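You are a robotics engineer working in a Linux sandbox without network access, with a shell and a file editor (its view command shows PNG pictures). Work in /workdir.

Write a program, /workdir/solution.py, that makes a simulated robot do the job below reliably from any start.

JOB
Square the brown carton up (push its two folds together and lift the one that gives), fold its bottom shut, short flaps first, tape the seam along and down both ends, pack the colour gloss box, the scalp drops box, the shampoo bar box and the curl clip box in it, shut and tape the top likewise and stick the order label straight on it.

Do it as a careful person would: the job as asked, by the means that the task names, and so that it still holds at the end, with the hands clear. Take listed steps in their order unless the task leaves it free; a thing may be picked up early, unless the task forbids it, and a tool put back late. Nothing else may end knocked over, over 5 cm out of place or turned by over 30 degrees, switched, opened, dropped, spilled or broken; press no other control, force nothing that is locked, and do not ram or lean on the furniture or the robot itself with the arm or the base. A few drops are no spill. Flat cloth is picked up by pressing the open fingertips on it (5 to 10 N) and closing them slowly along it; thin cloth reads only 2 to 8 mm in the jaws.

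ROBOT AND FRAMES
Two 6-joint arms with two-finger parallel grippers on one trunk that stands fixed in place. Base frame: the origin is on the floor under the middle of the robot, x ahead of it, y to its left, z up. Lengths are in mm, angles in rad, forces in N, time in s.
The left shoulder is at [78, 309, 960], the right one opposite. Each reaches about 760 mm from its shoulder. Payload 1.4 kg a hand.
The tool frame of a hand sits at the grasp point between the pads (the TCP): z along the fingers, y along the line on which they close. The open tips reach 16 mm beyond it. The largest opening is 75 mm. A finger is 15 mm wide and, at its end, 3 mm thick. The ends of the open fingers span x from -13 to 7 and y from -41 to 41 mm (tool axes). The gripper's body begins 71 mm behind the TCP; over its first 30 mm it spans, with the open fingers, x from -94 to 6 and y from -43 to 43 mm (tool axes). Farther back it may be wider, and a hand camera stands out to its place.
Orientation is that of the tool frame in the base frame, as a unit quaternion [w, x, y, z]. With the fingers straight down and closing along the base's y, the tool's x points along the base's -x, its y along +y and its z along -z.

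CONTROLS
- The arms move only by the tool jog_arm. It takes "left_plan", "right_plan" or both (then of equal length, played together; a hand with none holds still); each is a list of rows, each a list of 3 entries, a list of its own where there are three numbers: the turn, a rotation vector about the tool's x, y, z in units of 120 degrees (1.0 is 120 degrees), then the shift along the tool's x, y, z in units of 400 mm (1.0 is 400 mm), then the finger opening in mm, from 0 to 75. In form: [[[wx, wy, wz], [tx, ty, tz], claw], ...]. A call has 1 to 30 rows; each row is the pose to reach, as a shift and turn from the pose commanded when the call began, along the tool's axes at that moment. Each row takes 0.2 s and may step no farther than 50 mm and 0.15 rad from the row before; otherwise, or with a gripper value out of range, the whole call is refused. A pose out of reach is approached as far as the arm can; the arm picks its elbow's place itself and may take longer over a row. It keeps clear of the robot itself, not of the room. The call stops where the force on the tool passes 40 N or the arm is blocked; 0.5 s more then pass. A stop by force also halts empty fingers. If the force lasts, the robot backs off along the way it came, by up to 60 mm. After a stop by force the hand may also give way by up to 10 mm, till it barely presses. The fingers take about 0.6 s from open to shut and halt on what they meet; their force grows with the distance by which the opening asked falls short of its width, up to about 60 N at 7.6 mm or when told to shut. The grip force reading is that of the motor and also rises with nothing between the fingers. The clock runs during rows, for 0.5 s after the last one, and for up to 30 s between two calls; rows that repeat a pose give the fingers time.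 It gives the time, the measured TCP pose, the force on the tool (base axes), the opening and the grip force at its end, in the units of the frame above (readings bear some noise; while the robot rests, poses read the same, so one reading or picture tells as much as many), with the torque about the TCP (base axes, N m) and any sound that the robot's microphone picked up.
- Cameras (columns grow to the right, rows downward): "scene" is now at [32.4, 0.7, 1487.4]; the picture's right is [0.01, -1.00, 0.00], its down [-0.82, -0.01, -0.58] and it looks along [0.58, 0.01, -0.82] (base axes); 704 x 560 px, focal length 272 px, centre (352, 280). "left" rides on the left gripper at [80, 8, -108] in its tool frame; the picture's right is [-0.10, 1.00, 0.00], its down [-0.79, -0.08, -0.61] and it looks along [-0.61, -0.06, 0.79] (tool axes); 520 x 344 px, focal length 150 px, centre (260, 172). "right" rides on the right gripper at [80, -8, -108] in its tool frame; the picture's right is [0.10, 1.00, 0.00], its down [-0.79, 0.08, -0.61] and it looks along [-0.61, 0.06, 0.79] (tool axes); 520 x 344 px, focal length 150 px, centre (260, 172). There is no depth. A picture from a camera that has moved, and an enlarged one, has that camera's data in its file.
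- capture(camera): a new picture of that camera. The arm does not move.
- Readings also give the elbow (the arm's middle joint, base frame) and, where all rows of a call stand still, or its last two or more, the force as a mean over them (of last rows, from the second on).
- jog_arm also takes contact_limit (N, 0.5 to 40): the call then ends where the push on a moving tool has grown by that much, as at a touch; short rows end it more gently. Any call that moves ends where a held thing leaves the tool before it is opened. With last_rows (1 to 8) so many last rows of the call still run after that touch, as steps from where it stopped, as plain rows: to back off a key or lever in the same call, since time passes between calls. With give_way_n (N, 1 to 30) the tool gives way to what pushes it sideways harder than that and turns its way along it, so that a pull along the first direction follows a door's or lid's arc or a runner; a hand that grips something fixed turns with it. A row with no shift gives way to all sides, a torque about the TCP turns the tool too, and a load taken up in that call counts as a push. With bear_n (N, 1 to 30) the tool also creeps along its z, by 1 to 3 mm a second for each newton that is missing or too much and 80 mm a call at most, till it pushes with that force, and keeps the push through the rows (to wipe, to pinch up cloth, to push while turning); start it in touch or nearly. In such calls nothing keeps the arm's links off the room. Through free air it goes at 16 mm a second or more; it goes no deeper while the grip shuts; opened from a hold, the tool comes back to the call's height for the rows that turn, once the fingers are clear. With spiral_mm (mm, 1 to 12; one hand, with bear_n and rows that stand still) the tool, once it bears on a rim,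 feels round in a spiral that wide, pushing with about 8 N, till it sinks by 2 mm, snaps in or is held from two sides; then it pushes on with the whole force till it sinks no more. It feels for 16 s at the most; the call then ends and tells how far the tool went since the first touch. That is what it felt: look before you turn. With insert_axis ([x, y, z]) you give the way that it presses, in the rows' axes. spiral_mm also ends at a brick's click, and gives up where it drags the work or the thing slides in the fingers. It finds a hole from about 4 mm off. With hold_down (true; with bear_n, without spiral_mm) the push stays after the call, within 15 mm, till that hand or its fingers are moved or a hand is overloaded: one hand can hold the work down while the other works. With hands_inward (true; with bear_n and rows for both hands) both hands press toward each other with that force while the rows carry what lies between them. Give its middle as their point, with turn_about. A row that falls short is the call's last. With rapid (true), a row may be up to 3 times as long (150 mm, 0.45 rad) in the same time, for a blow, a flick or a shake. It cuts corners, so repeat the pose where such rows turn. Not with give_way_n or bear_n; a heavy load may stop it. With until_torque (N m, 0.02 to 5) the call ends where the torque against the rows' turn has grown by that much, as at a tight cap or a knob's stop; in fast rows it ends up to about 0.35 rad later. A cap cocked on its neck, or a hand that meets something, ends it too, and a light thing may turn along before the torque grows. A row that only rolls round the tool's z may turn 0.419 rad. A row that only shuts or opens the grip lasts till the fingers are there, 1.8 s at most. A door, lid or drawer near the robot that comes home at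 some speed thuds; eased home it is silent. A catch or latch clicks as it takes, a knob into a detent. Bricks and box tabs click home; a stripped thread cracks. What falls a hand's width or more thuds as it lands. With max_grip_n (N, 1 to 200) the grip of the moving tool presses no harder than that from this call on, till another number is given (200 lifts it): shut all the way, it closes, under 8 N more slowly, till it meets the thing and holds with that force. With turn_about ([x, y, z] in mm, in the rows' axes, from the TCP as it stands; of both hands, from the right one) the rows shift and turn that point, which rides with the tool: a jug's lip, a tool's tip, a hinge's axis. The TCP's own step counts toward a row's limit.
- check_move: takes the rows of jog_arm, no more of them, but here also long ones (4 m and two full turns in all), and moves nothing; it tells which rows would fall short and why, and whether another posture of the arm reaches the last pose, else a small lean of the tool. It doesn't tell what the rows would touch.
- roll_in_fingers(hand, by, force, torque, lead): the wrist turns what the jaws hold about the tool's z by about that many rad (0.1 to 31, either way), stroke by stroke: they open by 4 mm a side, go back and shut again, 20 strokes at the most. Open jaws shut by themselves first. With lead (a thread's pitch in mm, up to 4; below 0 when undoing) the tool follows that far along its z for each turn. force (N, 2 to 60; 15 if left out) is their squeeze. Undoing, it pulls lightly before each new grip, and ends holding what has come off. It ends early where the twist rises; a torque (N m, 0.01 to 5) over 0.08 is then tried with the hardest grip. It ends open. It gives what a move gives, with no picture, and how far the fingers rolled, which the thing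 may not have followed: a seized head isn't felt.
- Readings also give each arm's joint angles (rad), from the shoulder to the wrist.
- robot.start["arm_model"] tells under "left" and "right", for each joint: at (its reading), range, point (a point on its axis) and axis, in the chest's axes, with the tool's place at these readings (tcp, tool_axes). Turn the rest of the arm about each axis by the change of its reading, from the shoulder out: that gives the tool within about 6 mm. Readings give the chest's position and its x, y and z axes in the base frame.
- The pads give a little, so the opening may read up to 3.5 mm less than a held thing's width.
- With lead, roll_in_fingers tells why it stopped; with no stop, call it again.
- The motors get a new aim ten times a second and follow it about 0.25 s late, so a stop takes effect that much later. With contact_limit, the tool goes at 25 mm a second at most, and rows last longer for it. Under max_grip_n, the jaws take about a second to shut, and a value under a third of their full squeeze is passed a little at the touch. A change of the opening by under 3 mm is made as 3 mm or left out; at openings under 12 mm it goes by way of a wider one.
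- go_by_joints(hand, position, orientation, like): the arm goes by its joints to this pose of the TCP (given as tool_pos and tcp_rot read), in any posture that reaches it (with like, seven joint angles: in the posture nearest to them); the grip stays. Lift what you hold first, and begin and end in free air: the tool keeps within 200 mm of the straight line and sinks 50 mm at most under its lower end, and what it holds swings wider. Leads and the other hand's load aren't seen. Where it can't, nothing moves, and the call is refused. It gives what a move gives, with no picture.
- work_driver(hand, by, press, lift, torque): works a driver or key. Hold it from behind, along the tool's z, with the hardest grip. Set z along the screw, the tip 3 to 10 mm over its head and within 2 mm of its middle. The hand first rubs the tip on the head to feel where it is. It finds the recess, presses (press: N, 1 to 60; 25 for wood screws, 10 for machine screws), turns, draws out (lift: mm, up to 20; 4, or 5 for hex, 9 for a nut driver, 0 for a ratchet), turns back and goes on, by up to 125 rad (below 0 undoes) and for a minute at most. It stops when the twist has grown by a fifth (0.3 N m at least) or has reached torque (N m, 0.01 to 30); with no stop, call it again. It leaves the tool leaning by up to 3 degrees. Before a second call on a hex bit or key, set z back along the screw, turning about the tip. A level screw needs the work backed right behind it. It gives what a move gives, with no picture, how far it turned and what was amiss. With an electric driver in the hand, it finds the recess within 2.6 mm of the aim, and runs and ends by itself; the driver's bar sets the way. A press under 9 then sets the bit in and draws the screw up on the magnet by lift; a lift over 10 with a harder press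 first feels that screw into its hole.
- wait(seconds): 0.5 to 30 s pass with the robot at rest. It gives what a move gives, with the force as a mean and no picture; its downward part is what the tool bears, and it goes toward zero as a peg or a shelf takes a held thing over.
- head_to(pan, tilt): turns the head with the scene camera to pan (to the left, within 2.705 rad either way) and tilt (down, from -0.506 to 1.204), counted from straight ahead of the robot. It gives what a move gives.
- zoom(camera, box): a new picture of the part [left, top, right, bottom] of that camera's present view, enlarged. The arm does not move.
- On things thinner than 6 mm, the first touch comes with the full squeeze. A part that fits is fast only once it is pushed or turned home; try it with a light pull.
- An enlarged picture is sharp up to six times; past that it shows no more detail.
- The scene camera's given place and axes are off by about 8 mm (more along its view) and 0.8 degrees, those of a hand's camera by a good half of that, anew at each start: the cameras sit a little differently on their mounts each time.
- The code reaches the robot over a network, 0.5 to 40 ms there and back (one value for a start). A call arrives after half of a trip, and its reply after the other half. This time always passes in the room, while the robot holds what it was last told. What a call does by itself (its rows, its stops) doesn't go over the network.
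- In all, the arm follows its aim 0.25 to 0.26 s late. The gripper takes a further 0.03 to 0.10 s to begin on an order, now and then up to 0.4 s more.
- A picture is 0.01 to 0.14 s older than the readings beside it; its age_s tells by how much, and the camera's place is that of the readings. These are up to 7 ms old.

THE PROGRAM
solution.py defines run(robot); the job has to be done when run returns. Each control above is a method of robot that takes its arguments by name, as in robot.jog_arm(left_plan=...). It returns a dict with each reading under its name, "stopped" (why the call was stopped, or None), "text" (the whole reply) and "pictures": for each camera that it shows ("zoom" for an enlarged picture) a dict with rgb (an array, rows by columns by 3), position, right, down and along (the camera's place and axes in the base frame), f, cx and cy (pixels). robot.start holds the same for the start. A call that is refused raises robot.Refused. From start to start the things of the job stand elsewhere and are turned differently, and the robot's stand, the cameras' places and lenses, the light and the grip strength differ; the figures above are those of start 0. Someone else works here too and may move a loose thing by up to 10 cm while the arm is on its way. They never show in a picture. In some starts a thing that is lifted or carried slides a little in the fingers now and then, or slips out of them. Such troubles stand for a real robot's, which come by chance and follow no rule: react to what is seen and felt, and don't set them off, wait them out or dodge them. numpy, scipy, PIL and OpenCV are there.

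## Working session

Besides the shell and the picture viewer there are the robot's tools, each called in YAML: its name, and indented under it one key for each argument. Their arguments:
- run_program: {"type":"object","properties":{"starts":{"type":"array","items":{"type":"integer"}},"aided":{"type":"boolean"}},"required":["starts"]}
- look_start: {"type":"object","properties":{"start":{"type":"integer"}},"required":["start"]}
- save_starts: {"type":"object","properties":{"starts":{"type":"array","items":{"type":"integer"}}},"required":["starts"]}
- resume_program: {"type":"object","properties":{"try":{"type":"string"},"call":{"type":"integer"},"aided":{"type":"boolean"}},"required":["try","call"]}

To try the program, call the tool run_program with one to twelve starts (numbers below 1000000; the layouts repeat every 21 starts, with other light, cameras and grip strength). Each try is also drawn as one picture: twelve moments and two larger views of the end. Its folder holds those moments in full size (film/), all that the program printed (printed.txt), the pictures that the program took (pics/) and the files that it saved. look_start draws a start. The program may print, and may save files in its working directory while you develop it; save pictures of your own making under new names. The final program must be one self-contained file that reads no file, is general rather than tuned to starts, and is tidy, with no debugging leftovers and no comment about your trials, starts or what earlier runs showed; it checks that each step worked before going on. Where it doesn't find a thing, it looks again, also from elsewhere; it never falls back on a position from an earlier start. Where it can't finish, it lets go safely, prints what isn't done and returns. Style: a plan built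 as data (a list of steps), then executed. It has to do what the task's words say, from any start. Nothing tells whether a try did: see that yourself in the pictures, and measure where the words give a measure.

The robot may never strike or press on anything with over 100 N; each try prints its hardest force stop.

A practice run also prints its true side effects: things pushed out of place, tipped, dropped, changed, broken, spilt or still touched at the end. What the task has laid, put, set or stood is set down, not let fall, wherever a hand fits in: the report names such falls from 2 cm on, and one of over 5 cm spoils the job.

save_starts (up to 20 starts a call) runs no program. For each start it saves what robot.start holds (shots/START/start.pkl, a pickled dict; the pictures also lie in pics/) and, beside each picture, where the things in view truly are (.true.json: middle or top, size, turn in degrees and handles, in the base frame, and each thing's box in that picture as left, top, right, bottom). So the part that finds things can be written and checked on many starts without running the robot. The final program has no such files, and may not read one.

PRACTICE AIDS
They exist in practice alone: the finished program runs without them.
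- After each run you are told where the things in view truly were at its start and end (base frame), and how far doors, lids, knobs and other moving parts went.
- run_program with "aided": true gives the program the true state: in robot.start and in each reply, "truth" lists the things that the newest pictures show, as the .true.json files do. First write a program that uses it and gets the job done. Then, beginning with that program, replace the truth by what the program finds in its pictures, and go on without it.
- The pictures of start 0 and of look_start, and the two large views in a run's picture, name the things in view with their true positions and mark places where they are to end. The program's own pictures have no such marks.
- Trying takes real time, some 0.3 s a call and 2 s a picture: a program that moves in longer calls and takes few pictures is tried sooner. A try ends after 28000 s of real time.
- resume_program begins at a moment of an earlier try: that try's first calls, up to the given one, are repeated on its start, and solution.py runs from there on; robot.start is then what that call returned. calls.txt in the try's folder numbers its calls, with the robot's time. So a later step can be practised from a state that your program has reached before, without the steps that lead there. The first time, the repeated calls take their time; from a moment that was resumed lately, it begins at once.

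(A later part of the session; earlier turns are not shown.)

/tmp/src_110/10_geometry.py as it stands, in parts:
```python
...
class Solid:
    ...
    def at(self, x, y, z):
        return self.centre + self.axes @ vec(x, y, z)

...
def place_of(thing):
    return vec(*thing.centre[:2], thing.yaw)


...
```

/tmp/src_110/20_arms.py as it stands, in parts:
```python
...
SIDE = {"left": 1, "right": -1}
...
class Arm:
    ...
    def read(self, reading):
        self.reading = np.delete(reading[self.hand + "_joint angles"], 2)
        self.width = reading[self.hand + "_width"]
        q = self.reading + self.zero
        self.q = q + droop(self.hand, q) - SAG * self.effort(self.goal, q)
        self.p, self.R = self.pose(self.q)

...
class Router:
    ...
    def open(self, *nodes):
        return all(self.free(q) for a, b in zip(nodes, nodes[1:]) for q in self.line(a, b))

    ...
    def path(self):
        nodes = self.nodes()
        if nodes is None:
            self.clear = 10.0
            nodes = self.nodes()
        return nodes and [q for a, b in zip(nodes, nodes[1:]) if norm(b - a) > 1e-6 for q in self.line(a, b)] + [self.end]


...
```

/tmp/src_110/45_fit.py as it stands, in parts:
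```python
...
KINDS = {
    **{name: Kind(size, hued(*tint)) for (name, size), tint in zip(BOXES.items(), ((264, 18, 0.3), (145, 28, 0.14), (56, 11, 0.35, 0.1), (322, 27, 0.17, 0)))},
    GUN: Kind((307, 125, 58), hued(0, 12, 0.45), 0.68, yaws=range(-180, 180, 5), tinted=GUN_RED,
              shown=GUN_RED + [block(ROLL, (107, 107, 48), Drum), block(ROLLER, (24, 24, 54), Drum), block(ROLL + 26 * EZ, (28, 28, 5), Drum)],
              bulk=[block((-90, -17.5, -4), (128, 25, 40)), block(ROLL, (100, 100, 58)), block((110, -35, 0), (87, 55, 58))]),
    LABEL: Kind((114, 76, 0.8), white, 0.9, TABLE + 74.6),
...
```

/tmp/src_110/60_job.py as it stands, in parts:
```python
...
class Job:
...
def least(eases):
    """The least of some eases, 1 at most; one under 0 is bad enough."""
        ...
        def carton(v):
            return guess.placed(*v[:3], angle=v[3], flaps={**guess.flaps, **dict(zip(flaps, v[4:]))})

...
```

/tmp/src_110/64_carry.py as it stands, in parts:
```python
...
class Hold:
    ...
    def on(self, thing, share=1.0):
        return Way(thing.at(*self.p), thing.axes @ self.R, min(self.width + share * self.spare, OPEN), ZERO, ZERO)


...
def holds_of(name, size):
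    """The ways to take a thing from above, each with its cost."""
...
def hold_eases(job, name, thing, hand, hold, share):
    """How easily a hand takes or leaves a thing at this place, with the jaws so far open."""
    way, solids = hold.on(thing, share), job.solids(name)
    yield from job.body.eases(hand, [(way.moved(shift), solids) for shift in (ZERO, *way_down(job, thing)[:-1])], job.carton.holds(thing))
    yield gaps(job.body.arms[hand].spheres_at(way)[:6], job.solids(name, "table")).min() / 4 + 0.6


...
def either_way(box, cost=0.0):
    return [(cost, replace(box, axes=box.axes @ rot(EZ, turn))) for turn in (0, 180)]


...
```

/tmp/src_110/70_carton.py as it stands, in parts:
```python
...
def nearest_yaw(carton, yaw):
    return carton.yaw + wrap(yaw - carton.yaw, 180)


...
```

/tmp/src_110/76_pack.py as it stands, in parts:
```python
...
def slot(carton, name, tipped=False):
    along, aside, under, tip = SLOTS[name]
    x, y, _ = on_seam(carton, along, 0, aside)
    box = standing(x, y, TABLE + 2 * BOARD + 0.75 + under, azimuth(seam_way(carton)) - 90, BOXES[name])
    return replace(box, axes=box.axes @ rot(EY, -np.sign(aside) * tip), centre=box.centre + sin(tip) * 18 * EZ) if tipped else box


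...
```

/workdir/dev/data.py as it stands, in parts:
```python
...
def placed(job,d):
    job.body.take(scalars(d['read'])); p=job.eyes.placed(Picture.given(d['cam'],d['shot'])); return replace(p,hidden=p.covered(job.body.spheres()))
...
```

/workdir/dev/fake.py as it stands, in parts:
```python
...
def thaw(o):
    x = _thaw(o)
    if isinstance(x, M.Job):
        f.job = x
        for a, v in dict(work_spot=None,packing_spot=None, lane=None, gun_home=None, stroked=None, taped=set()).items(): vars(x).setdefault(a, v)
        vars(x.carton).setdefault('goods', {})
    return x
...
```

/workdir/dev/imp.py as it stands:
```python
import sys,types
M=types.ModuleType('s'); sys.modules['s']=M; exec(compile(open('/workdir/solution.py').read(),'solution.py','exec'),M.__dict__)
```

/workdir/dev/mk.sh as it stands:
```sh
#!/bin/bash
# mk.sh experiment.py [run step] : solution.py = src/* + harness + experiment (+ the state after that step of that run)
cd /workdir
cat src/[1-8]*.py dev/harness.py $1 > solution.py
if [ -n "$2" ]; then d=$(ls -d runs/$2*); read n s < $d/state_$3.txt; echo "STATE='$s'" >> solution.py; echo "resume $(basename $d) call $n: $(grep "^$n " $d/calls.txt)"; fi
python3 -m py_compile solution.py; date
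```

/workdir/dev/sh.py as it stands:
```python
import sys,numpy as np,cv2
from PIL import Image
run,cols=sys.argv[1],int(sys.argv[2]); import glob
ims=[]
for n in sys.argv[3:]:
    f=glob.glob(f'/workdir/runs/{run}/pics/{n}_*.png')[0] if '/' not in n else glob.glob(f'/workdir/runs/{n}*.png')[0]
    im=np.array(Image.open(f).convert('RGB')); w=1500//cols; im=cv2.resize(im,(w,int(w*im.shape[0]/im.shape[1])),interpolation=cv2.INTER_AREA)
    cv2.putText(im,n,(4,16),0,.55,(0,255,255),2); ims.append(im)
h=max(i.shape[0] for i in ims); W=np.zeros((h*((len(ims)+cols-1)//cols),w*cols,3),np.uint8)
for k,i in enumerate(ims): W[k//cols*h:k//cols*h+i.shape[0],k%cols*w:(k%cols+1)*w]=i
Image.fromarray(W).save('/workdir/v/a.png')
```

```bash
cd /workdir; for k in 85 86 87 88 89 90; do echo == $k; grep "^  roll" runs/108_start$k/out.txt | awk 'NR%6==0 || NR%6==5' | cut -c1-140 | head -4; grep "   tape" runs/108_start$k/out.txt | awk 'NR%2==1' | cut -c1-150; done; grep -n "def reseat" -A42 src/64_carry.py
```

```text
== 85
  roll #437 t=964.6 r tip=[ 454.  -161.7 1112.6] e=[-3.6  7.  -0.8] re=[1.7 0.6 1.4] w=21.8
  roll #442 t=979.0 r tip=[ 422.   -59.8 1111.4] e=[-2.1  9.7  0.6] re=[2.3 0.3 1.7] w=21.8
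  roll #549 t=1184.2 r tip=[ 443.9 -166.7 1114.6] e=[-2.6  7.2 -0.8] re=[2.  0.7 1.2] w=21.8
  roll #554 t=1198.6 r tip=[ 414.7  -63.9 1113.7] e=[-1.6  9.4  0.8] re=[ 2.8 -0.2  1.7] w=21.8
   tape [0.53, 0.52, 0.51, 0.51, 0.51, 0.51, 0.51, 0.5, 0.5, 0.5, 0.51, 0.5, 0.5]
   tape [0.52, 0.51, 0.5, 0.5, 0.5, 0.49, 0.49, 0.49, 0.5, 0.49, 0.49, 0.5, 0.5]
   tape [0.5, 0.49, 0.49, 0.49, 0.47, 0.48, 0.48, 0.47, 0.47, 0.47, 0.47, 0.47, 0.48]
   tape [0.52, 0.5, 0.5, 0.49, 0.48, 0.48, 0.48, 0.47, 0.47, 0.47, 0.47, 0.47, 0.47]
== 86
  roll #458 t=991.4 r tip=[ 451.  -158.6 1114.6] e=[-6.6  8.2 -0.6] re=[1.9 1.  1.8] w=21.9
  roll #463 t=1005.7 r tip=[ 420.7  -58.1 1111.8] e=[-2.5  9.6 -0.6] re=[2.2 0.3 1.8] w=21.9
  roll #570 t=1212.5 r tip=[ 445.1 -168.  1111.9] e=[-2.8  4.8 -2.5] re=[1.3 0.8 1.2] w=21.9
  roll #575 t=1226.6 r tip=[ 415.   -64.5 1111.4] e=[-1.   8.4 -0.3] re=[1.9 0.1 1.2] w=21.9
   tape [0.47, 0.51, 0.5, 0.5, 0.51, 0.5, 0.51, 0.49, 0.49, 0.49, 0.49, 0.48, 0.48]
   tape [0.45, 0.49, 0.5, 0.48, 0.49, 0.5, 0.49, 0.48, 0.49, 0.49, 0.47, 0.48, 0.48]
   tape [0.44, 0.48, 0.45, 0.45, 0.47, 0.45, 0.45, 0.44, 0.43, 0.43, 0.43, 0.43, 0.43]
   tape [0.45, 0.48, 0.48, 0.47, 0.48, 0.47, 0.47, 0.46, 0.45, 0.44, 0.44, 0.44, 0.44]
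== 87
  roll #501 t=1008.4 r tip=[ 453.  -156.1 1117.1] e=[0.6 7.9 4.5] re=[ 1.6 -0.3  1.1] w=22.0
  roll #506 t=1022.5 r tip=[ 424.3  -53.8 1115.4] e=[0.7 9.6 5.4] re=[ 2.7 -0.4  1.3] w=22.0
  roll #618 t=1227.7 r tip=[ 473.6 -155.2 1117.7] e=[-0.1  7.9  3.1] re=[ 1.8 -0.2  1.5] w=22.0
  roll #623 t=1241.7 r tip=[ 452.1  -48.9 1116.4] e=[-0.4 11.3  4.4] re=[ 2.7 -0.3  1.9] w=22.0
   tape [0.43, 0.47, 0.46, 0.48, 0.47, 0.46, 0.45, 0.45, 0.44, 0.44, 0.45, 0.43, 0.43]
   tape [0.43, 0.46, 0.46, 0.45, 0.46, 0.46, 0.44, 0.44, 0.44, 0.44, 0.44, 0.46, 0.45]
   tape [0.42, 0.45, 0.45, 0.45, 0.45, 0.44, 0.44, 0.42, 0.44, 0.42, 0.43, 0.42, 0.42]
   tape [0.42, 0.46, 0.46, 0.47, 0.47, 0.45, 0.45, 0.44, 0.44, 0.43, 0.43, 0.44, 0.43]
== 88
  roll #457 t=984.1 r tip=[ 440.8 -165.9 1111.5] e=[-2.   6.1 -1.4] re=[1.6 0.9 1.5] w=21.7
  roll #462 t=998.1 r tip=[ 416.2  -60.9 1110.1] e=[-0.7  9.7  0.1] re=[3.2 0.8 1.7] w=21.7
  roll #574 t=1210.1 r tip=[ 441.6 -165.6 1113. ] e=[-3.4  8.3 -2.7] re=[1.6 1.1 1.9] w=22.0
  roll #579 t=1224.1 r tip=[ 412.6  -65.6 1111.5] e=[-1.1  8.  -1.5] re=[2.1 0.5 1.8] w=22.0
   tape [0.5, 0.49, 0.49, 0.5, 0.49, 0.49, 0.49, 0.47, 0.47, 0.47, 0.46, 0.45, 0.46]
   tape [0.51, 0.48, 0.47, 0.49, 0.48, 0.48, 0.48, 0.46, 0.46, 0.46, 0.46, 0.45, 0.46]
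   tape [0.45, 0.44, 0.43, 0.44, 0.42, 0.43, 0.43, 0.42, 0.42, 0.42, 0.4, 0.4, 0.41]
   tape [0.5, 0.48, 0.48, 0.48, 0.46, 0.46, 0.47, 0.46, 0.45, 0.45, 0.43, 0.42, 0.43]
== 89
  roll #553 t=1145.8 r tip=[ 442.4 -168.9 1118. ] e=[-1.4  5.8  3.1] re=[2.  0.2 1.3] w=21.8
  roll #558 t=1160.2 r tip=[ 416.8  -64.8 1116.9] e=[-0.9  8.3  4.7] re=[ 2.9 -0.4  1.2] w=21.8
  roll #670 t=1367.8 r tip=[ 450.6 -162.9 1117.7] e=[-1.7 10.3  3.9] re=[ 1.8 -0.4  1.4] w=21.8
  roll #675 t=1382.2 r tip=[ 420.   -63.3 1115.9] e=[-1.1  9.9  4.8] re=[ 2.9 -0.6  1.5] w=21.8
   tape [0.47, 0.51, 0.51, 0.5, 0.51, 0.5, 0.5, 0.5, 0.49, 0.48, 0.49, 0.47, 0.47]
   tape [0.47, 0.5, 0.5, 0.49, 0.51, 0.51, 0.48, 0.49, 0.49, 0.48, 0.48, 0.48, 0.48]
   tape [0.43, 0.45, 0.44, 0.44, 0.45, 0.46, 0.45, 0.45, 0.44, 0.44, 0.44, 0.44, 0.43]
   tape [0.46, 0.49, 0.48, 0.48, 0.49, 0.48, 0.47, 0.47, 0.46, 0.45, 0.45, 0.44, 0.44]
== 90
  roll #732 t=1453.1 r tip=[ 470.8 -153.  1118.8] e=[-1.9  7.5  1.5] re=[2.1 0.2 1.6] w=21.8
  roll #737 t=1467.5 r tip=[ 443.1  -49.1 1117. ] e=[-1.9  9.8  2.4] re=[2.3 0.  1.6] w=21.8
  roll #848 t=1679.2 r tip=[ 455.4 -158.5 1118.3] e=[-0.9  7.5  2.3] re=[2.1 0.1 1.2] w=21.8
  roll #853 t=1693.8 r tip=[ 424.5  -59.5 1116.9] e=[1.  6.7 3.6] re=[ 2.8 -0.3  1.2] w=21.8
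   tape [0.48, 0.49, 0.49, 0.5, 0.49, 0.47, 0.48, 0.48, 0.47, 0.47, 0.47, 0.46, 0.45]
   tape [0.47, 0.49, 0.48, 0.48, 0.48, 0.47, 0.46, 0.47, 0.46, 0.46, 0.45, 0.47, 0.44]
   tape [0.43, 0.45, 0.44, 0.45, 0.44, 0.44, 0.44, 0.44, 0.43, 0.42, 0.43, 0.42, 0.42]
   tape [0.46, 0.48, 0.47, 0.46, 0.48, 0.46, 0.46, 0.45, 0.45, 0.44, 0.45, 0.45, 0.44]
113:def reseat(job):
114-    """See how the thing now sits in the fingers, unless the gripper hides most of it: it may have slid or turned between them, the gun a long way."""
115-    check_held(job)
116-    held, arm = job.held, job.body.arms[job.held.hand]
117-    if held.seat.centre[0] < -40:
118-        return
119-    kind, picture = kind_for(held.name, held.seat), job.eyes.look(held.hand)
120-
121-    def fitted(slide):
122-        def seat(v):
123-            return Solid(v[:3], turned(v[3:]), ZERO).bears(held.seat.moved(slide * held.seat.axes[:, 0]))
124-
125-        v, score = fit(lambda v: [arm.tool.bears(seat(v)).bears(part) for part in kind.shown], np.zeros(6), (5, 1, 5, 0.01, 0.07, 0.01),
126-                       [picture], [], kind.tint, (16, 7, 3))
127-        log('   reseat', slide, v[:3], np.degrees(v[3:]), round(score, 2)); seat_truth(job, seat(v))
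128-        return seat(v), score
129-
130-    seat, score = fitted(0)
131-    if score < 0.6 and held.name == GUN:
132-        seat, score = max(map(fitted, range(20, 101, 20)), key=lambda pair: pair[1])
133-    if score > 0.6:
134-        held.seat, arm.load = seat, load_of(held.name, seat)
135-
136-
137-def put(job, goal):
138-    body, held, shifts = job.body, job.held, way_down(job, goal)
139-    hand, arm = held.hand, job.body.arms[held.hand]
140-    job.travel(exact=1, **{hand: held.at(goal).moved(shifts[0])})
141-    reseat(job)
142-    way = held.at(goal)
143-    for shift in shifts:
144-        body.move(**{hand: way.moved(shift)}, step=10, exact=2, tag='lower')
145-        check_held(job)
146-        if arm.miss()[0] > (25 if held.name == GUN else 14):
147-            raise Failed(f"the {held.name} does not get down to its place")
148-    arm.load = Load()
149-    body.move(**{hand: way.moved(ZERO, -(5 if held.name == GUN else 1.5) * EZ)}, step=3, hold=2, tag='set')
150-    free = replace(way, grip=min(arm.width + (40 if held.name == GUN else 12), OPEN))
151-    job.held, job.things[held.name] = None, goal
152-    for _ in range(3):
153-        with suppress(Failed):
154-            body.move(**{hand: free}, hold=2, max_grip_n=200)
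155-            break
```

```bash
cd /workdir; cat > /tmp/t1.py <<'EOF'
import glob,os,subprocess
out=[]
for k in range(93,105):
    if k==94: continue
    fs=sorted((int(os.path.basename(f).split('_')[0]),os.path.basename(f).split('_')[1][:-4]) for f in glob.glob(f'/workdir/runs/110_start{k}/pics/*.png'))
    hits=[fs[i+3][0] for i in range(len(fs)-3) if [c for _,c in fs[i:i+4]]==['right','right','zoom','zoom'] and fs[i+3][0]-fs[i+2][0]==1 and fs[i][0]>300]
    print(k,hits)
    if len(hits)>=4: out+=[f'110_start{k}/pics/{n}_' for n in (hits[-4],hits[-2])]
    else: out+=[f'110_start{k}/pics/{hits[0]}_']
subprocess.run(['python3','dev/sh.py','x','6']+out)
EOF
python3 /tmp/t1.py
```

```text
93 [740, 859, 1343, 1464]
95 [642, 763, 1249, 1374]
96 [531, 651, 1159, 1279]
97 [573, 692, 1192, 1324]
98 [535, 653, 1126, 1243]
99 [515, 630, 1115, 1235]
100 [583, 702]
101 [531, 646, 1115, 1246]
102 [641, 1151, 1284]
103 [582, 701, 1187, 1307]
104 [530, 651, 1121, 1252]
```

View /workdir/v/a.png

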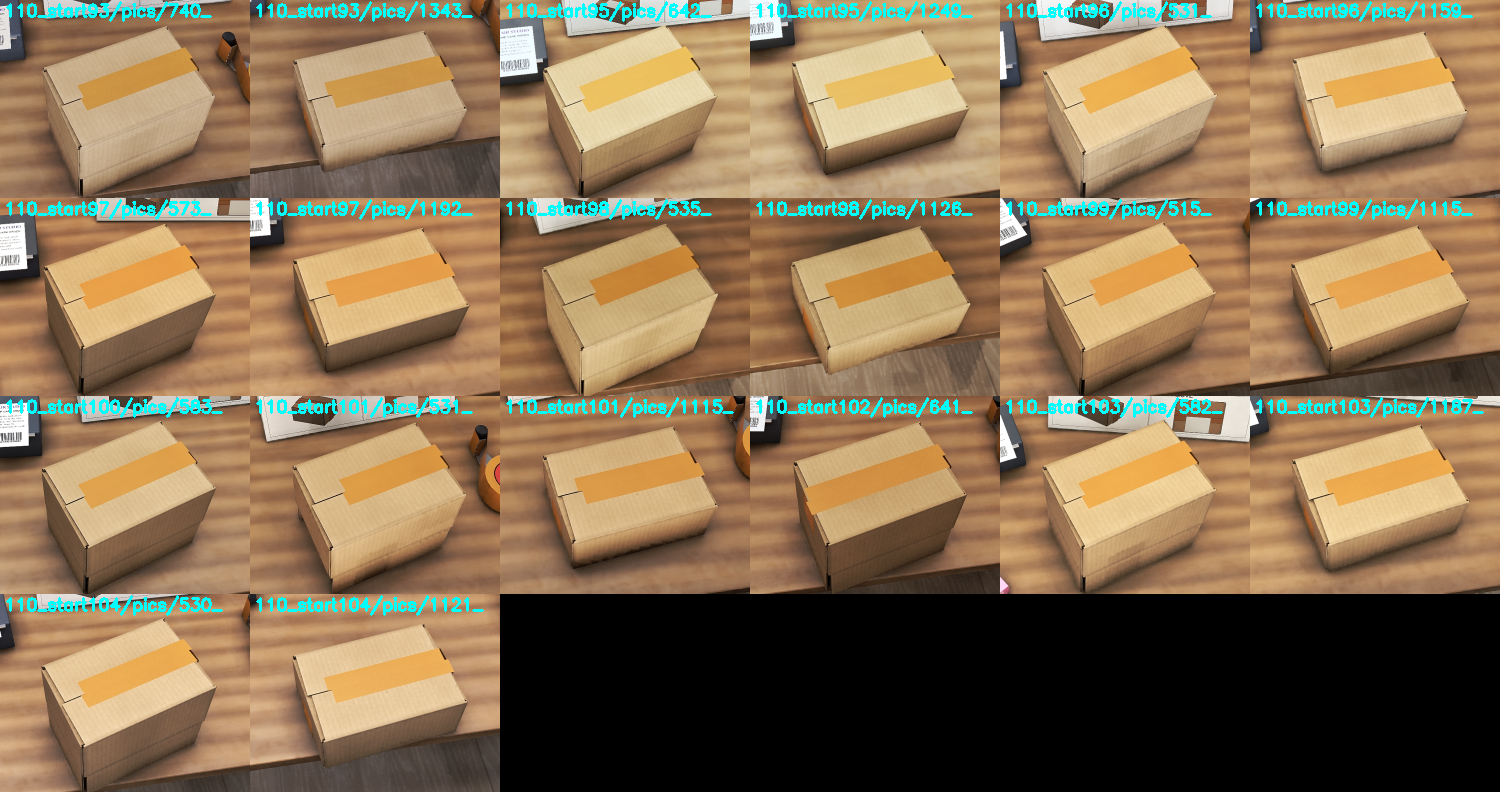

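```bash
cd /workdir; python3 dev/sh.py 110_start100 4 782 786 810 858 887 894 906 927 941 961 984 999; cat src/76_pack.py; sed -n 1,112p src/64_carry.py
```

```text
# ---------------------------------------------------------------- packing

# Two stacks at the right end leave room to bend the left flap well past shut.
# Each box's place along the seam and aside, the height of what it lies on, and how it is tipped to keep the fingers off the wall.
SLOTS = dict(zip(BOXES, ((-42, 26, 0, 5), (-50, -26, 0, 5), (-60, 27, 36, 8), (-60, -30, 36, 8))))


def slot(carton, name, tipped=False):
    along, aside, under, tip = SLOTS[name]
    x, y, _ = on_seam(carton, along, 0, aside)
    box = standing(x, y, TABLE + 2 * BOARD + 0.75 + under, azimuth(seam_way(carton)) - 90, BOXES[name])
    return replace(box, axes=box.axes @ rot(EY, -np.sign(aside) * tip), centre=box.centre + sin(tip) * 18 * EZ) if tipped else box


def plan_packing(job, name):
    return best_carry(job, name, job.things[name], either_way(slot(job.carton, name, True)))


def pack(job, name):
    bring(job, job.packing_spot, nearest_yaw(measure(job), WORK_YAW))
    find(job, name)
    for _ in range(3):
        if plan_packing(job, name)[1] > 0.25:
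            break
        set_aside(job, name)
    how = feasible(plan_packing(job, name), f"pack the {name}")
    carry(job, name, *how)
    box = seen_from(job, how[0], name, slot(job.carton, name))
    del job.things[name]
    job.carton.goods[name] = job.carton.shell.local(box or slot(job.carton, name))


# ---------------------------------------------------------------- taking, carrying and dragging

PACKING_REACH = 515.0


@dataclass(eq=False)
class Hold:
    """The tool's place and axes in a thing's own axes, the thing's width there, and by how much the jaws open wider."""
    p: np.ndarray
    R: np.ndarray
    width: float
    spare: float

    def on(self, thing, share=1.0):
        return Way(thing.at(*self.p), thing.axes @ self.R, min(self.width + share * self.spare, OPEN), ZERO, ZERO)


def on_handle(lean, side, back=0):
    return Hold(HANDLE - back * EX, frame(sin(lean) * EX - cos(lean) * EZ, y=side * EY), 22, 44)


def on_box(size, shift, lean, side):
    R = frame(rot(EX, lean) @ -EZ, y=side * EX)
    return Hold(vec(0, shift * size[1], size[2] / 2 - 15) - TIP * R[:, 2], R, size[0], 24)


def holds_of(name, size):
    """The ways to take a thing from above, each with its cost."""
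    if name == GUN:
        holds = [(abs(lean) / 400 + back / 100, on_handle(lean, side, back)) for lean, side, back in product(range(-20, 41, 10), (1, -1), (0, 15, 30))]
        spheres = hand_spheres("right", 66)
        return [(cost, hold) for cost, hold in holds if gaps(np.column_stack([hold.p + spheres[:, :3] @ hold.R.T, spheres[:, 3]]), KINDS[GUN].bulk[1:]).min() > 12]
    return [(abs(shift) / 3 + abs(lean) / 600, on_box(size, shift, lean, side))
            for shift, lean, side in product((0, -0.15, 0.15, -0.3, 0.3), (0, -10, 10, -20, 20, -32, 32, -45, 45, -56, 56), (1, -1))]


def load_of(name, seat):
    if name == GUN:
        return Load(GUN_WEIGHT, seat.at(*GUN_MASS_CENTRE), np.array([(*seat.at(*sphere[:3]), sphere[3]) for sphere in GUN_SPHERES]))
    if name == LABEL:
        return Load(0.0, seat.centre, np.array([(*seat.at(x, y, -sag), 18) for x, sag in ((0, 10), (42, 28)) for y in (-22, 22)]))
    return Load(0.6, seat.centre, np.array([(*seat.at(0, f * seat.size[1], 0), 0.62 * seat.size[0]) for f in (-0.35, 0, 0.35)]))


def way_down(job, thing):
    """The shifts from its place through which a thing comes down to it; into the carton, well off the flap at the nearer end."""
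    carton = job.carton
    if not carton.holds(thing):
        return [55 * EZ, 6 * EZ]
    rim = carton.centre[2] + HEIGHT / 2 - thing.corners()[:, 2].min()
    inward = 14 * np.sign(carton.along @ (carton.centre - thing.centre)) * carton.along
    return [inward + (rim + above) * EZ for above in (FLAP + 14, FLAP / 2, -12)] + [6 * EZ]


def hold_eases(job, name, thing, hand, hold, share):
    """How easily a hand takes or leaves a thing at this place, with the jaws so far open."""
    way, solids = hold.on(thing, share), job.solids(name)
    yield from job.body.eases(hand, [(way.moved(shift), solids) for shift in (ZERO, *way_down(job, thing)[:-1])], job.carton.holds(thing))
    yield gaps(job.body.arms[hand].spheres_at(way)[:6], job.solids(name, "table")).min() / 4 + 0.6


def best_carry(job, name, thing, goals, enough=np.inf):
    """The hand, the hold and the goal, of these (cost, goal) pairs, with which the thing is most easily carried; and the ease."""
    hands = ["right"] if name == GUN else SIDE
    picks = [(cost, hand, hold, least(hold_eases(job, name, thing, hand, hold, 1))) for hand in hands for cost, hold in holds_of(name, thing.size)]

    def checks(option):
        hand, hold, goal, ease = option
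        yield ease
        yield from hold_eases(job, name, goal, hand, hold, 0.25)

    options = [(cost + more, (hand, hold, goal, ease)) for cost, hand, hold, ease in picks if ease > 0 for more, goal in goals]
    option, ease = best_of(options, checks, enough)
    return option and option[:3], ease


def either_way(box, cost=0.0):
    return [(cost, replace(box, axes=box.axes @ rot(EZ, turn))) for turn in (0, 180)]


def take(job, name, hand, hold):
    body, arm, known = job.body, job.body.arms[hand], job.things[name]
    job.travel(exact=1, **{hand: hold.on(known).moved(55 * EZ)})
    thing = seen_from(job, hand, name, known)
    if thing is None:
        raise Failed(f"the {name} is no longer where it was")
    body.move(**{hand: hold.on(thing).moved(26 * EZ)}, step=15, exact=1)
    body.move(**{hand: hold.on(thing)}, step=10, exact=2, tag='down')
    if arm.miss()[0] > 8:
        raise Failed(f"the fingers do not get round the {name}")
    body.move(**{hand: Way(grip=0.0)}, hold=9, max_grip_n=200 if name == GUN else 14, tag='shut')
    if abs(arm.width - hold.width + 1) > 4:
        raise Failed(f"the {name} is not in the fingers")
    job.held = Held(name, hand, hold, thing, arm.tool.local(thing))
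    arm.load = load_of(name, job.held.seat)
    del job.things[name]
    body.move(**{hand: arm.goal.moved(55 * EZ)}, step=12, hold=1, tag='lift')
    check_held(job)


def check_held(job):
    if job.slipped():
        raise Failed(f"the {job.held.name} has slipped out")


def note_fall(job):
    """What has slipped out lies about under the hand."""
    held, arm = job.held, job.body.arms[job.held.hand]
    job.things[held.name] = kind_for(held.name, held.seat).at(*place_of(arm.tool.bears(held.seat)))
    job.held, arm.load = None, Load()
```

View /workdir/v/a.png

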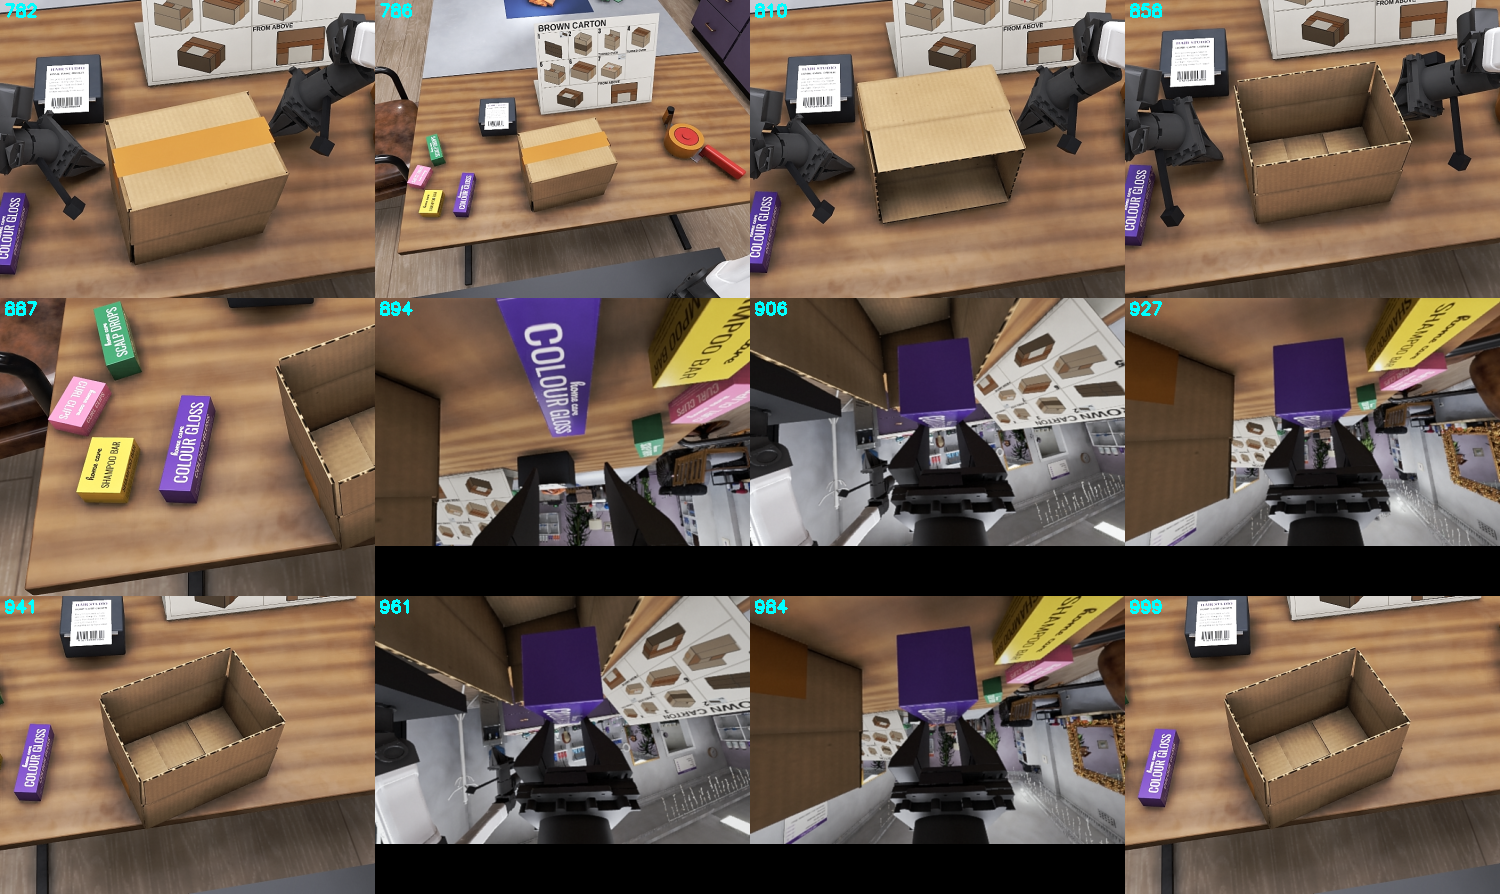

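```bash
cd /workdir; ls runs/110_start100/film; grep -n "capture\|zoom\|check_move\|go_by" runs/110_start100/calls.txt | tail -n 42 | cut -d: -f2 | tr '\n' ';'; echo; cat runs/110_start100/pics/906_left.json | cut -c1-600; echo; cat runs/110_start100/pics/961_left.json | cut -c1-600; grep -n "packing_spot" -A6 src/60_job.py | head -30; cat dev/harness.py | head -120
```

```text
00_0s.png
01_44s.png
02_95s.png
03_161s.png
04_276s.png
05_432s.png
06_608s.png
07_797s.png
08_990s.png
09_1232s.png
10_1523s.png
11_1866s.png
879 1630.9 s zoom;880 1631.7 s zoom;882 1639.7 s go_by_joints;886 1642.9 s zoom;895 1659.7 s go_by_joints;899 1662.9 s capture;909 1675.7 s go_by_joints;910 1676.4 s go_by_joints;912 1677.9 s check_move;915 1681.3 s go_by_joints;917 1687.2 s go_by_joints;921 1690.5 s capture;934 1710.0 s go_by_joints;935 1710.7 s go_by_joints;936 1710.7 s zoom;937 1711.7 s zoom;939 1719.1 s go_by_joints;942 1721.2 s zoom;951 1738.0 s go_by_joints;955 1741.3 s capture;964 1753.1 s go_by_joints;965 1753.8 s go_by_joints;967 1755.3 s check_move;970 1758.9 s go_by_joints;972 1764.6 s go_by_joints;976 1767.9 s capture;989 1787.5 s go_by_joints;990 1788.3 s go_by_joints;991 1788.3 s zoom;992 1789.1 s zoom;994 1796.2 s go_by_joints;998 1799.4 s zoom;1007 1816.0 s go_by_joints;1011 1819.3 s capture;1021 1832.4 s go_by_joints;1022 1833.2 s go_by_joints;1024 1834.7 s check_move;1027 1838.2 s go_by_joints;1029 1844.2 s go_by_joints;1033 1847.4 s capture;1044 1864.8 s go_by_joints;1045 1865.5 s go_by_joints;
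{"position": [392.0, -22.9, 992.4], "right": [0.9549, 0.1915, 0.2272], "down": [-0.2093, -0.109, 0.9717], "along": [0.2109, -0.9754, -0.064], "f": 150.1, "cx": 260.0, "cy": 172.0, "age_s": 0.018}

{"position": [392.9, -26.3, 995.1], "right": [0.9537, 0.1865, 0.2359], "down": [-0.222, -0.0922, 0.9706], "along": [0.2029, -0.9781, -0.0466], "f": 150.1, "cx": 260.0, "cy": 172.0, "age_s": 0.037}
33:        self.held = self.work_spot = self.packing_spot = self.lane = self.gun_home = self.stroked = None
34-        self.taped = set()
35-
36-    def solids(self, *without):
37-        solids = TRUNK + [part for name, thing in self.things.items() if name not in without for part in bulk_of(name, thing)]
38-        return solids + ([] if "carton" in without else self.carton.solids())
39-

# ================================================================ development harness
import pickle, base64, time, traceback, json
from scipy import optimize
np.set_printoptions(precision=1, suppress=True, linewidth=200)


def log(*a):
    with open('out.txt', 'a') as f: print(*a, file=f)


class Proxy:
    def __init__(self, robot, n=0):
        self.r, self.n, self.start, self.Refused = robot, n, robot.start, robot.Refused
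        self.truth = robot.start.get('truth'); self.read = {k: list(map(float, np.atleast_1d(v))) for k, v in robot.start.items() if k.startswith(('left_', 'right_'))}
    def __getattr__(self, name):
        f = getattr(self.r, name)
        def call(**k):
            self.n += 1
            out = f(**k)
            if 'left_tool_pos' in out: self.read = {k: list(map(float, np.atleast_1d(v))) for k, v in out.items() if k.startswith(('left_', 'right_'))}
            if name in ('capture', 'zoom'):
                self.truth = out.get('truth')
                with open('truth.jsonl', 'a') as g: g.write(json.dumps(dict(n=self.n, call=name, args=k, read=self.read, truth=self.truth)) + '\n')
            if out.get('stopped'): log('  STOP', self.n, out['stopped'])
            for line in out.get('text', '').split('\n'):
                if name != 'check_move' and any(w in line for w in ('leant', 'would meet', 'thud', 'click', 'crack', 'sound')): log('  TEXT', self.n, line[:200])
            return out
        return call
    def __reduce__(self): return (dict, ())


_move = Body.move
def move(self, left=None, right=None, tag='', **k):
    for h, ws in (('left', left), ('right', right)):
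        if ws is not None:
            last = self.arms[h].goal; m = 9
            for w in ws if isinstance(ws, list) else [ws]:
                last = w.after(last); m = min(m, self.arms[h].margin(last))
            if m < 0.04: log('  !! reach', tag, h, round(m, 2))
    ok = _move(self, left, right, **k)
    if tag:
        for h, ws in (('left', left), ('right', right)):
            a = self.arms[h]
            if ws is not None: log(f"  {tag} #{self.robot.n} t={self.last['t']} {h[0]} tip={a.tip} e={a.p - a.goal.p} re={np.degrees(rotvec(a.R @ a.goal.R.T))} w={a.width}")
    for h, ws in (('left', left), ('right', right)):
        a = self.arms[h]
        if ws is not None and not a.goal.force.any() and a.miss()[0] > (4.5 if k.get('exact') else 22):
            log(f"  ?? {tag} #{self.robot.n} {h[0]} e={a.p - a.goal.p} p={a.p} q={a.q.round(2).tolist()} dq={np.degrees(a.solve(a.goal) - a.q)} cmd={np.degrees(a.command - a.reading)} apart={apart(*[b.spheres(b.q, b.goal.grip) for b in self.arms.values()]):.0f} trunk={gaps(a.spheres(a.q, a.goal.grip), TRUNK).min():.0f}")
    return ok
Body.move = move


_nodes = Router.nodes
def nodes(self):
    out = _nodes(self)
    if out is None: log('  no route', self.arm.hand, [(int(g.argmin()), round(float(g.min()))) for _, g in self.ends], len(self.retreats(self.start)), len(self.retreats(self.end)), self.start.round(2).tolist(), self.end.round(2).tolist())
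    return out
Router.nodes = nodes


def project(pic, X):
    d = np.asarray(X, float) - pic["position"]
    z = d @ pic["along"]
    return np.stack([pic["cx"] + pic["f"] * (d @ pic["right"]) / z, pic["cy"] + pic["f"] * (d @ pic["down"]) / z], -1)


def peek(job, X, size, cam='scene'):
    """zoom picture round X"""
    robot = job.body.robot
    if cam != 'scene' or getattr(job, '_scene', None) is None:
        base = robot.capture(camera=cam)['pictures'][cam]
        base = dict(base, shape=base['rgb'].shape, rgb=None)
        if cam == 'scene': job._scene = base
    else: base = job._scene
    u, v = project(base, X); H, W = base['shape'][:2]
    w = min(W, size * base['f'] / ((np.array(X) - base['position']) @ base['along'])); h = w * H / W
    u = np.clip(u, w / 2, W - w / 2); v = np.clip(v, h / 2, H - h / 2)
    return robot.zoom(camera=cam, box=[int(u - w / 2), int(v - h / 2), int(u + w / 2), int(v + h / 2)])['pictures']['zoom']


def true_carton(truth, prior):
    T = {t['name'].replace('brown carton', '').strip(): t for t in truth if t['name'].startswith('brown carton')}
    c = replace(prior, flaps=dict(prior.flaps))
    for w in ('right', 'left', 'back'):
        if w + ' wall' in T: c.angle = T[w + ' wall']['now'] if w != 'back' else 180 - T['back wall']['now']
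    for (w, e) in c.flaps:
        k = f"{w} {'top' if e > 0 else 'bottom'} flap"
        if k in T: c.flaps[w, e] = T[k]['now']
    def at(x): return replace(c, centre=c.centre + x[:3], axes=Rotation.from_rotvec(x[3:] / 100).as_matrix() @ c.axes)
    def res(x):
        m = at(x); r = [x * 0.01]
        for w in WALLS:
            k = '' if w == 'front' else w + ' wall'
            if k in T: r.append(m.wall(w).centre - T[k]['centre'])
            for e in (-1, 1):
                k = f"{w} {'top' if e > 0 else 'bottom'} flap"
                if k in T: r.append(m.hinge(w, e)[0] - T[k]['pivot'])
        return np.concatenate(r)
    s = optimize.least_squares(res, np.zeros(6))
    return at(s.x), float(np.abs(s.fun).max()), T


def brief(c):
    return f"{c.centre} psi={c.yaw:.1f} ang={c.angle:.1f} " + ' '.join(f"{w[0]}{'bt'[e > 0]}={a:.0f}" for (w, e), a in c.flaps.items() if abs(a) > 2)


def see(job, tag='', size=620, snap=True):
    if snap: peek(job, job.carton.centre, size)
    if not job.body.robot.truth: return
    c, err, T = true_carton(job.body.robot.truth, job.carton)
    up = c.axes[:, np.argmax(np.abs(c.axes[2]))]; up = up * np.sign(up[2])
    log(f"  TRUE {tag} #{job.body.robot.n} {c.centre} psi={c.yaw:.1f} ang={c.angle:.1f} " + ' '.join(f"{k[0]}{k.split()[1][0]}={t['now']:.0f}" for k, t in T.items() if 'flap' in k and abs(t['now']) > 2) + f" up={(up[:2]*57.3)} n={len(T)}")


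_fit_carton = fit_carton
SCORES = []
def fit_carton(job, *a, **k):
    c, score = _fit_carton(job, *a, **k); SCORES.append(round(score, 2))
    return c, score
```

```bash
cd /workdir; cat dev/x21.py | cut -c1-400; dev/mk.sh dev/x21.py; ls /tmp/fake/16; cat > /tmp/p1.py <<'EOF'
exec(open('/workdir/dev/data.py').read())
import base64
n,s=open('/tmp/fake/16/state_'+sys.argv[1]+'.txt').read().split()
job=thaw(pickle.loads(base64.b64decode(s))[2])
name='colour gloss box'
print(job.packing_spot, job.carton.centre, job.carton.yaw, {k:place_of(v).round() for k,v in job.things.items()})
job.carton=job.carton.placed(396,-102,nearest_yaw(job.carton,106))
for k,p in {name:(404,154,-102),'scalp drops box':(612,245,-76),'shampoo bar box':(423,243,-100),'curl clip box':(519,286,68)}.items(): job.things[k]=KINDS[k].at(*p)
thing=job.things[name]; goals=either_way(slot(job.carton,name,True))
res=[]
for hand in SIDE:
  for (cost,hold),(shift,lean,side) in zip(holds_of(name,thing.size),product((0, -0.15, 0.15, -0.3, 0.3), (0, -10, 10, -20, 20, -32, 32, -45, 45, -56, 56), (1, -1))):
    e=least(hold_eases(job,name,thing,hand,hold,1))
    if e>0:
        for g,(m,goal) in enumerate(goals):
            es=list(hold_eases(job,name,goal,hand,hold,.25))
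            res.append((round(min(e,1,*es)-cost,2),hand,shift,lean,side,g,round(e,2),np.round(es,2).tolist(),hold.on(goal).R[:,2].round(2).tolist(),hold.on(goal).R[:,0].round(2).tolist()))
res.sort(reverse=True)
for r in res[:12]: print(r)
EOF
python3 /tmp/p1.py upright
```

```text
STEPS=[('survey',survey),('room',make_room),('square',square_up),('stand',stand_up),('short',fold_short,BOTTOM),('long',fold_long,BOTTOM),
 ('tape1',tape,BOTTOM),('tape2',tape,BOTTOM),('upright',turn_upright)]+[(n.split()[0],pack,n) for n in BOXES]+[('tshort',fold_short,TOP),('tlong',fold_long,TOP),('tape3',tape,TOP),('tape4',tape,TOP),('lay',lay_label),('press',press_label),('gunback',return_gun)]
RETRY=True
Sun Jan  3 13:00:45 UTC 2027
out.txt
state_colour.txt
state_curl.txt
state_gunback.txt
state_lay.txt
state_long.txt
state_plan.txt
state_press.txt
state_room.txt
state_scalp.txt
state_shampoo.txt
state_short.txt
state_show.txt
state_square.txt
state_stand.txt
state_tape1.txt
state_tape2.txt
state_tape3.txt
state_tape4.txt
state_tlong.txt
state_tshort.txt
state_upright.txt
[ 380.  -103.5] [ 441.2 -150.   789.8] -90.00000000000003 {'table': array([ 628., -263.,    1.]), 'leaflet': array([ 807., -323.,    1.]), 'order label': array([664.,  37.,  -5.]), 'colour gloss box': array([425., 152.,  79.]), 'label feeder': array([689.,  35.,  -5.]), 'shampoo bar box': array([409., 241.,  80.]), 'scalp drops box': array([529., 301.,  90.]), 'curl clip box': array([ 349.,  101., -104.]), 'tape gun': array([ 493., -589.,   30.])}
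(np.float64(0.17), 'left', 0.3, 45, -1, 1, 1.0, [3.54, 2.67, 3.23, 3.58, 0.34, 2.35, 0.69, 0.45, 4.49], [0.25, -0.66, -0.7], [-0.14, 0.7, -0.7])
(np.float64(0.03), 'left', 0.15, 32, -1, 1, 1.0, [2.67, 0.42, 1.83, 2.61, 0.38, 3.45, 1.47, 0.13, 4.57], [0.22, -0.49, -0.84], [-0.19, 0.83, -0.53])
(-0.05, 'left', 0, 10, -1, 1, 1.0, [-0.03, -0.03, -0.03, -0.03, 0.2, 3.86, 2.45, 0.81, 5.8], [0.13, -0.14, -0.98], [-0.26, 0.95, -0.17])
(-0.07, 'left', 0, 20, -1, 1, 1.0, [0.87, -0.03, -0.03, 0.67, 0.41, 3.92, 2.3, 0.59, 4.61], [0.17, -0.31, -0.94], [-0.23, 0.91, -0.34])
(-0.1, 'left', 0.15, 10, -1, 1, 1.0, [-0.03, -0.03, -0.03, -0.03, 0.08, 3.58, 2.25, 0.7, 5.32], [0.13, -0.14, -0.98], [-0.26, 0.95, -0.17])
(-0.1, 'left', -0.15, 10, -1, 1, 1.0, [-0.03, -0.03, -0.03, -0.03, 0.12, 4.11, 2.66, 0.95, 5.66], [0.13, -0.14, -0.98], [-0.26, 0.95, -0.17])
(-0.15, 'left', 0.3, 10, -1, 1, 1.0, [-0.03, -0.03, -0.03, -0.03, -0.03, 3.31, 2.01, 0.62, 4.84], [0.13, -0.14, -0.98], [-0.26, 0.95, -0.17])
(np.float64(-0.19), 'left', 0.3, 32, -1, 1, 1.0, [1.86, -0.03, 0.77, 1.78, -0.03, 3.44, 1.86, 0.88, 4.57], [0.22, -0.49, -0.84], [-0.19, 0.83, -0.53])
(np.float64(-0.26), 'left', -0.15, 20, -1, 1, 1.0, [2.01, -0.03, 0.65, 1.76, -0.17, 4.19, 2.32, 0.32, 4.61], [0.17, -0.31, -0.94], [-0.23, 0.91, -0.34])
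(np.float64(-0.3), 'left', 0.15, 20, -1, 1, 1.0, [-0.03, -0.03, -0.03, -0.03, -0.21, 3.67, 2.13, 0.91, 4.94], [0.17, -0.31, -0.94], [-0.23, 0.91, -0.34])
(np.float64(-0.35), 'left', -0.3, 10, -1, 1, 1.0, [0.38, -0.03, -0.03, 0.15, -0.23, 4.17, 2.87, 1.08, 4.62], [0.13, -0.14, -0.98], [-0.26, 0.95, -0.17])
(np.float64(-0.42), 'left', 0.15, 45, -1, 1, 1.0, [3.84, 3.1, 3.62, 3.95, 0.26, 2.13, 0.15, -0.3, 4.49], [0.25, -0.66, -0.7], [-0.14, 0.7, -0.7])
```

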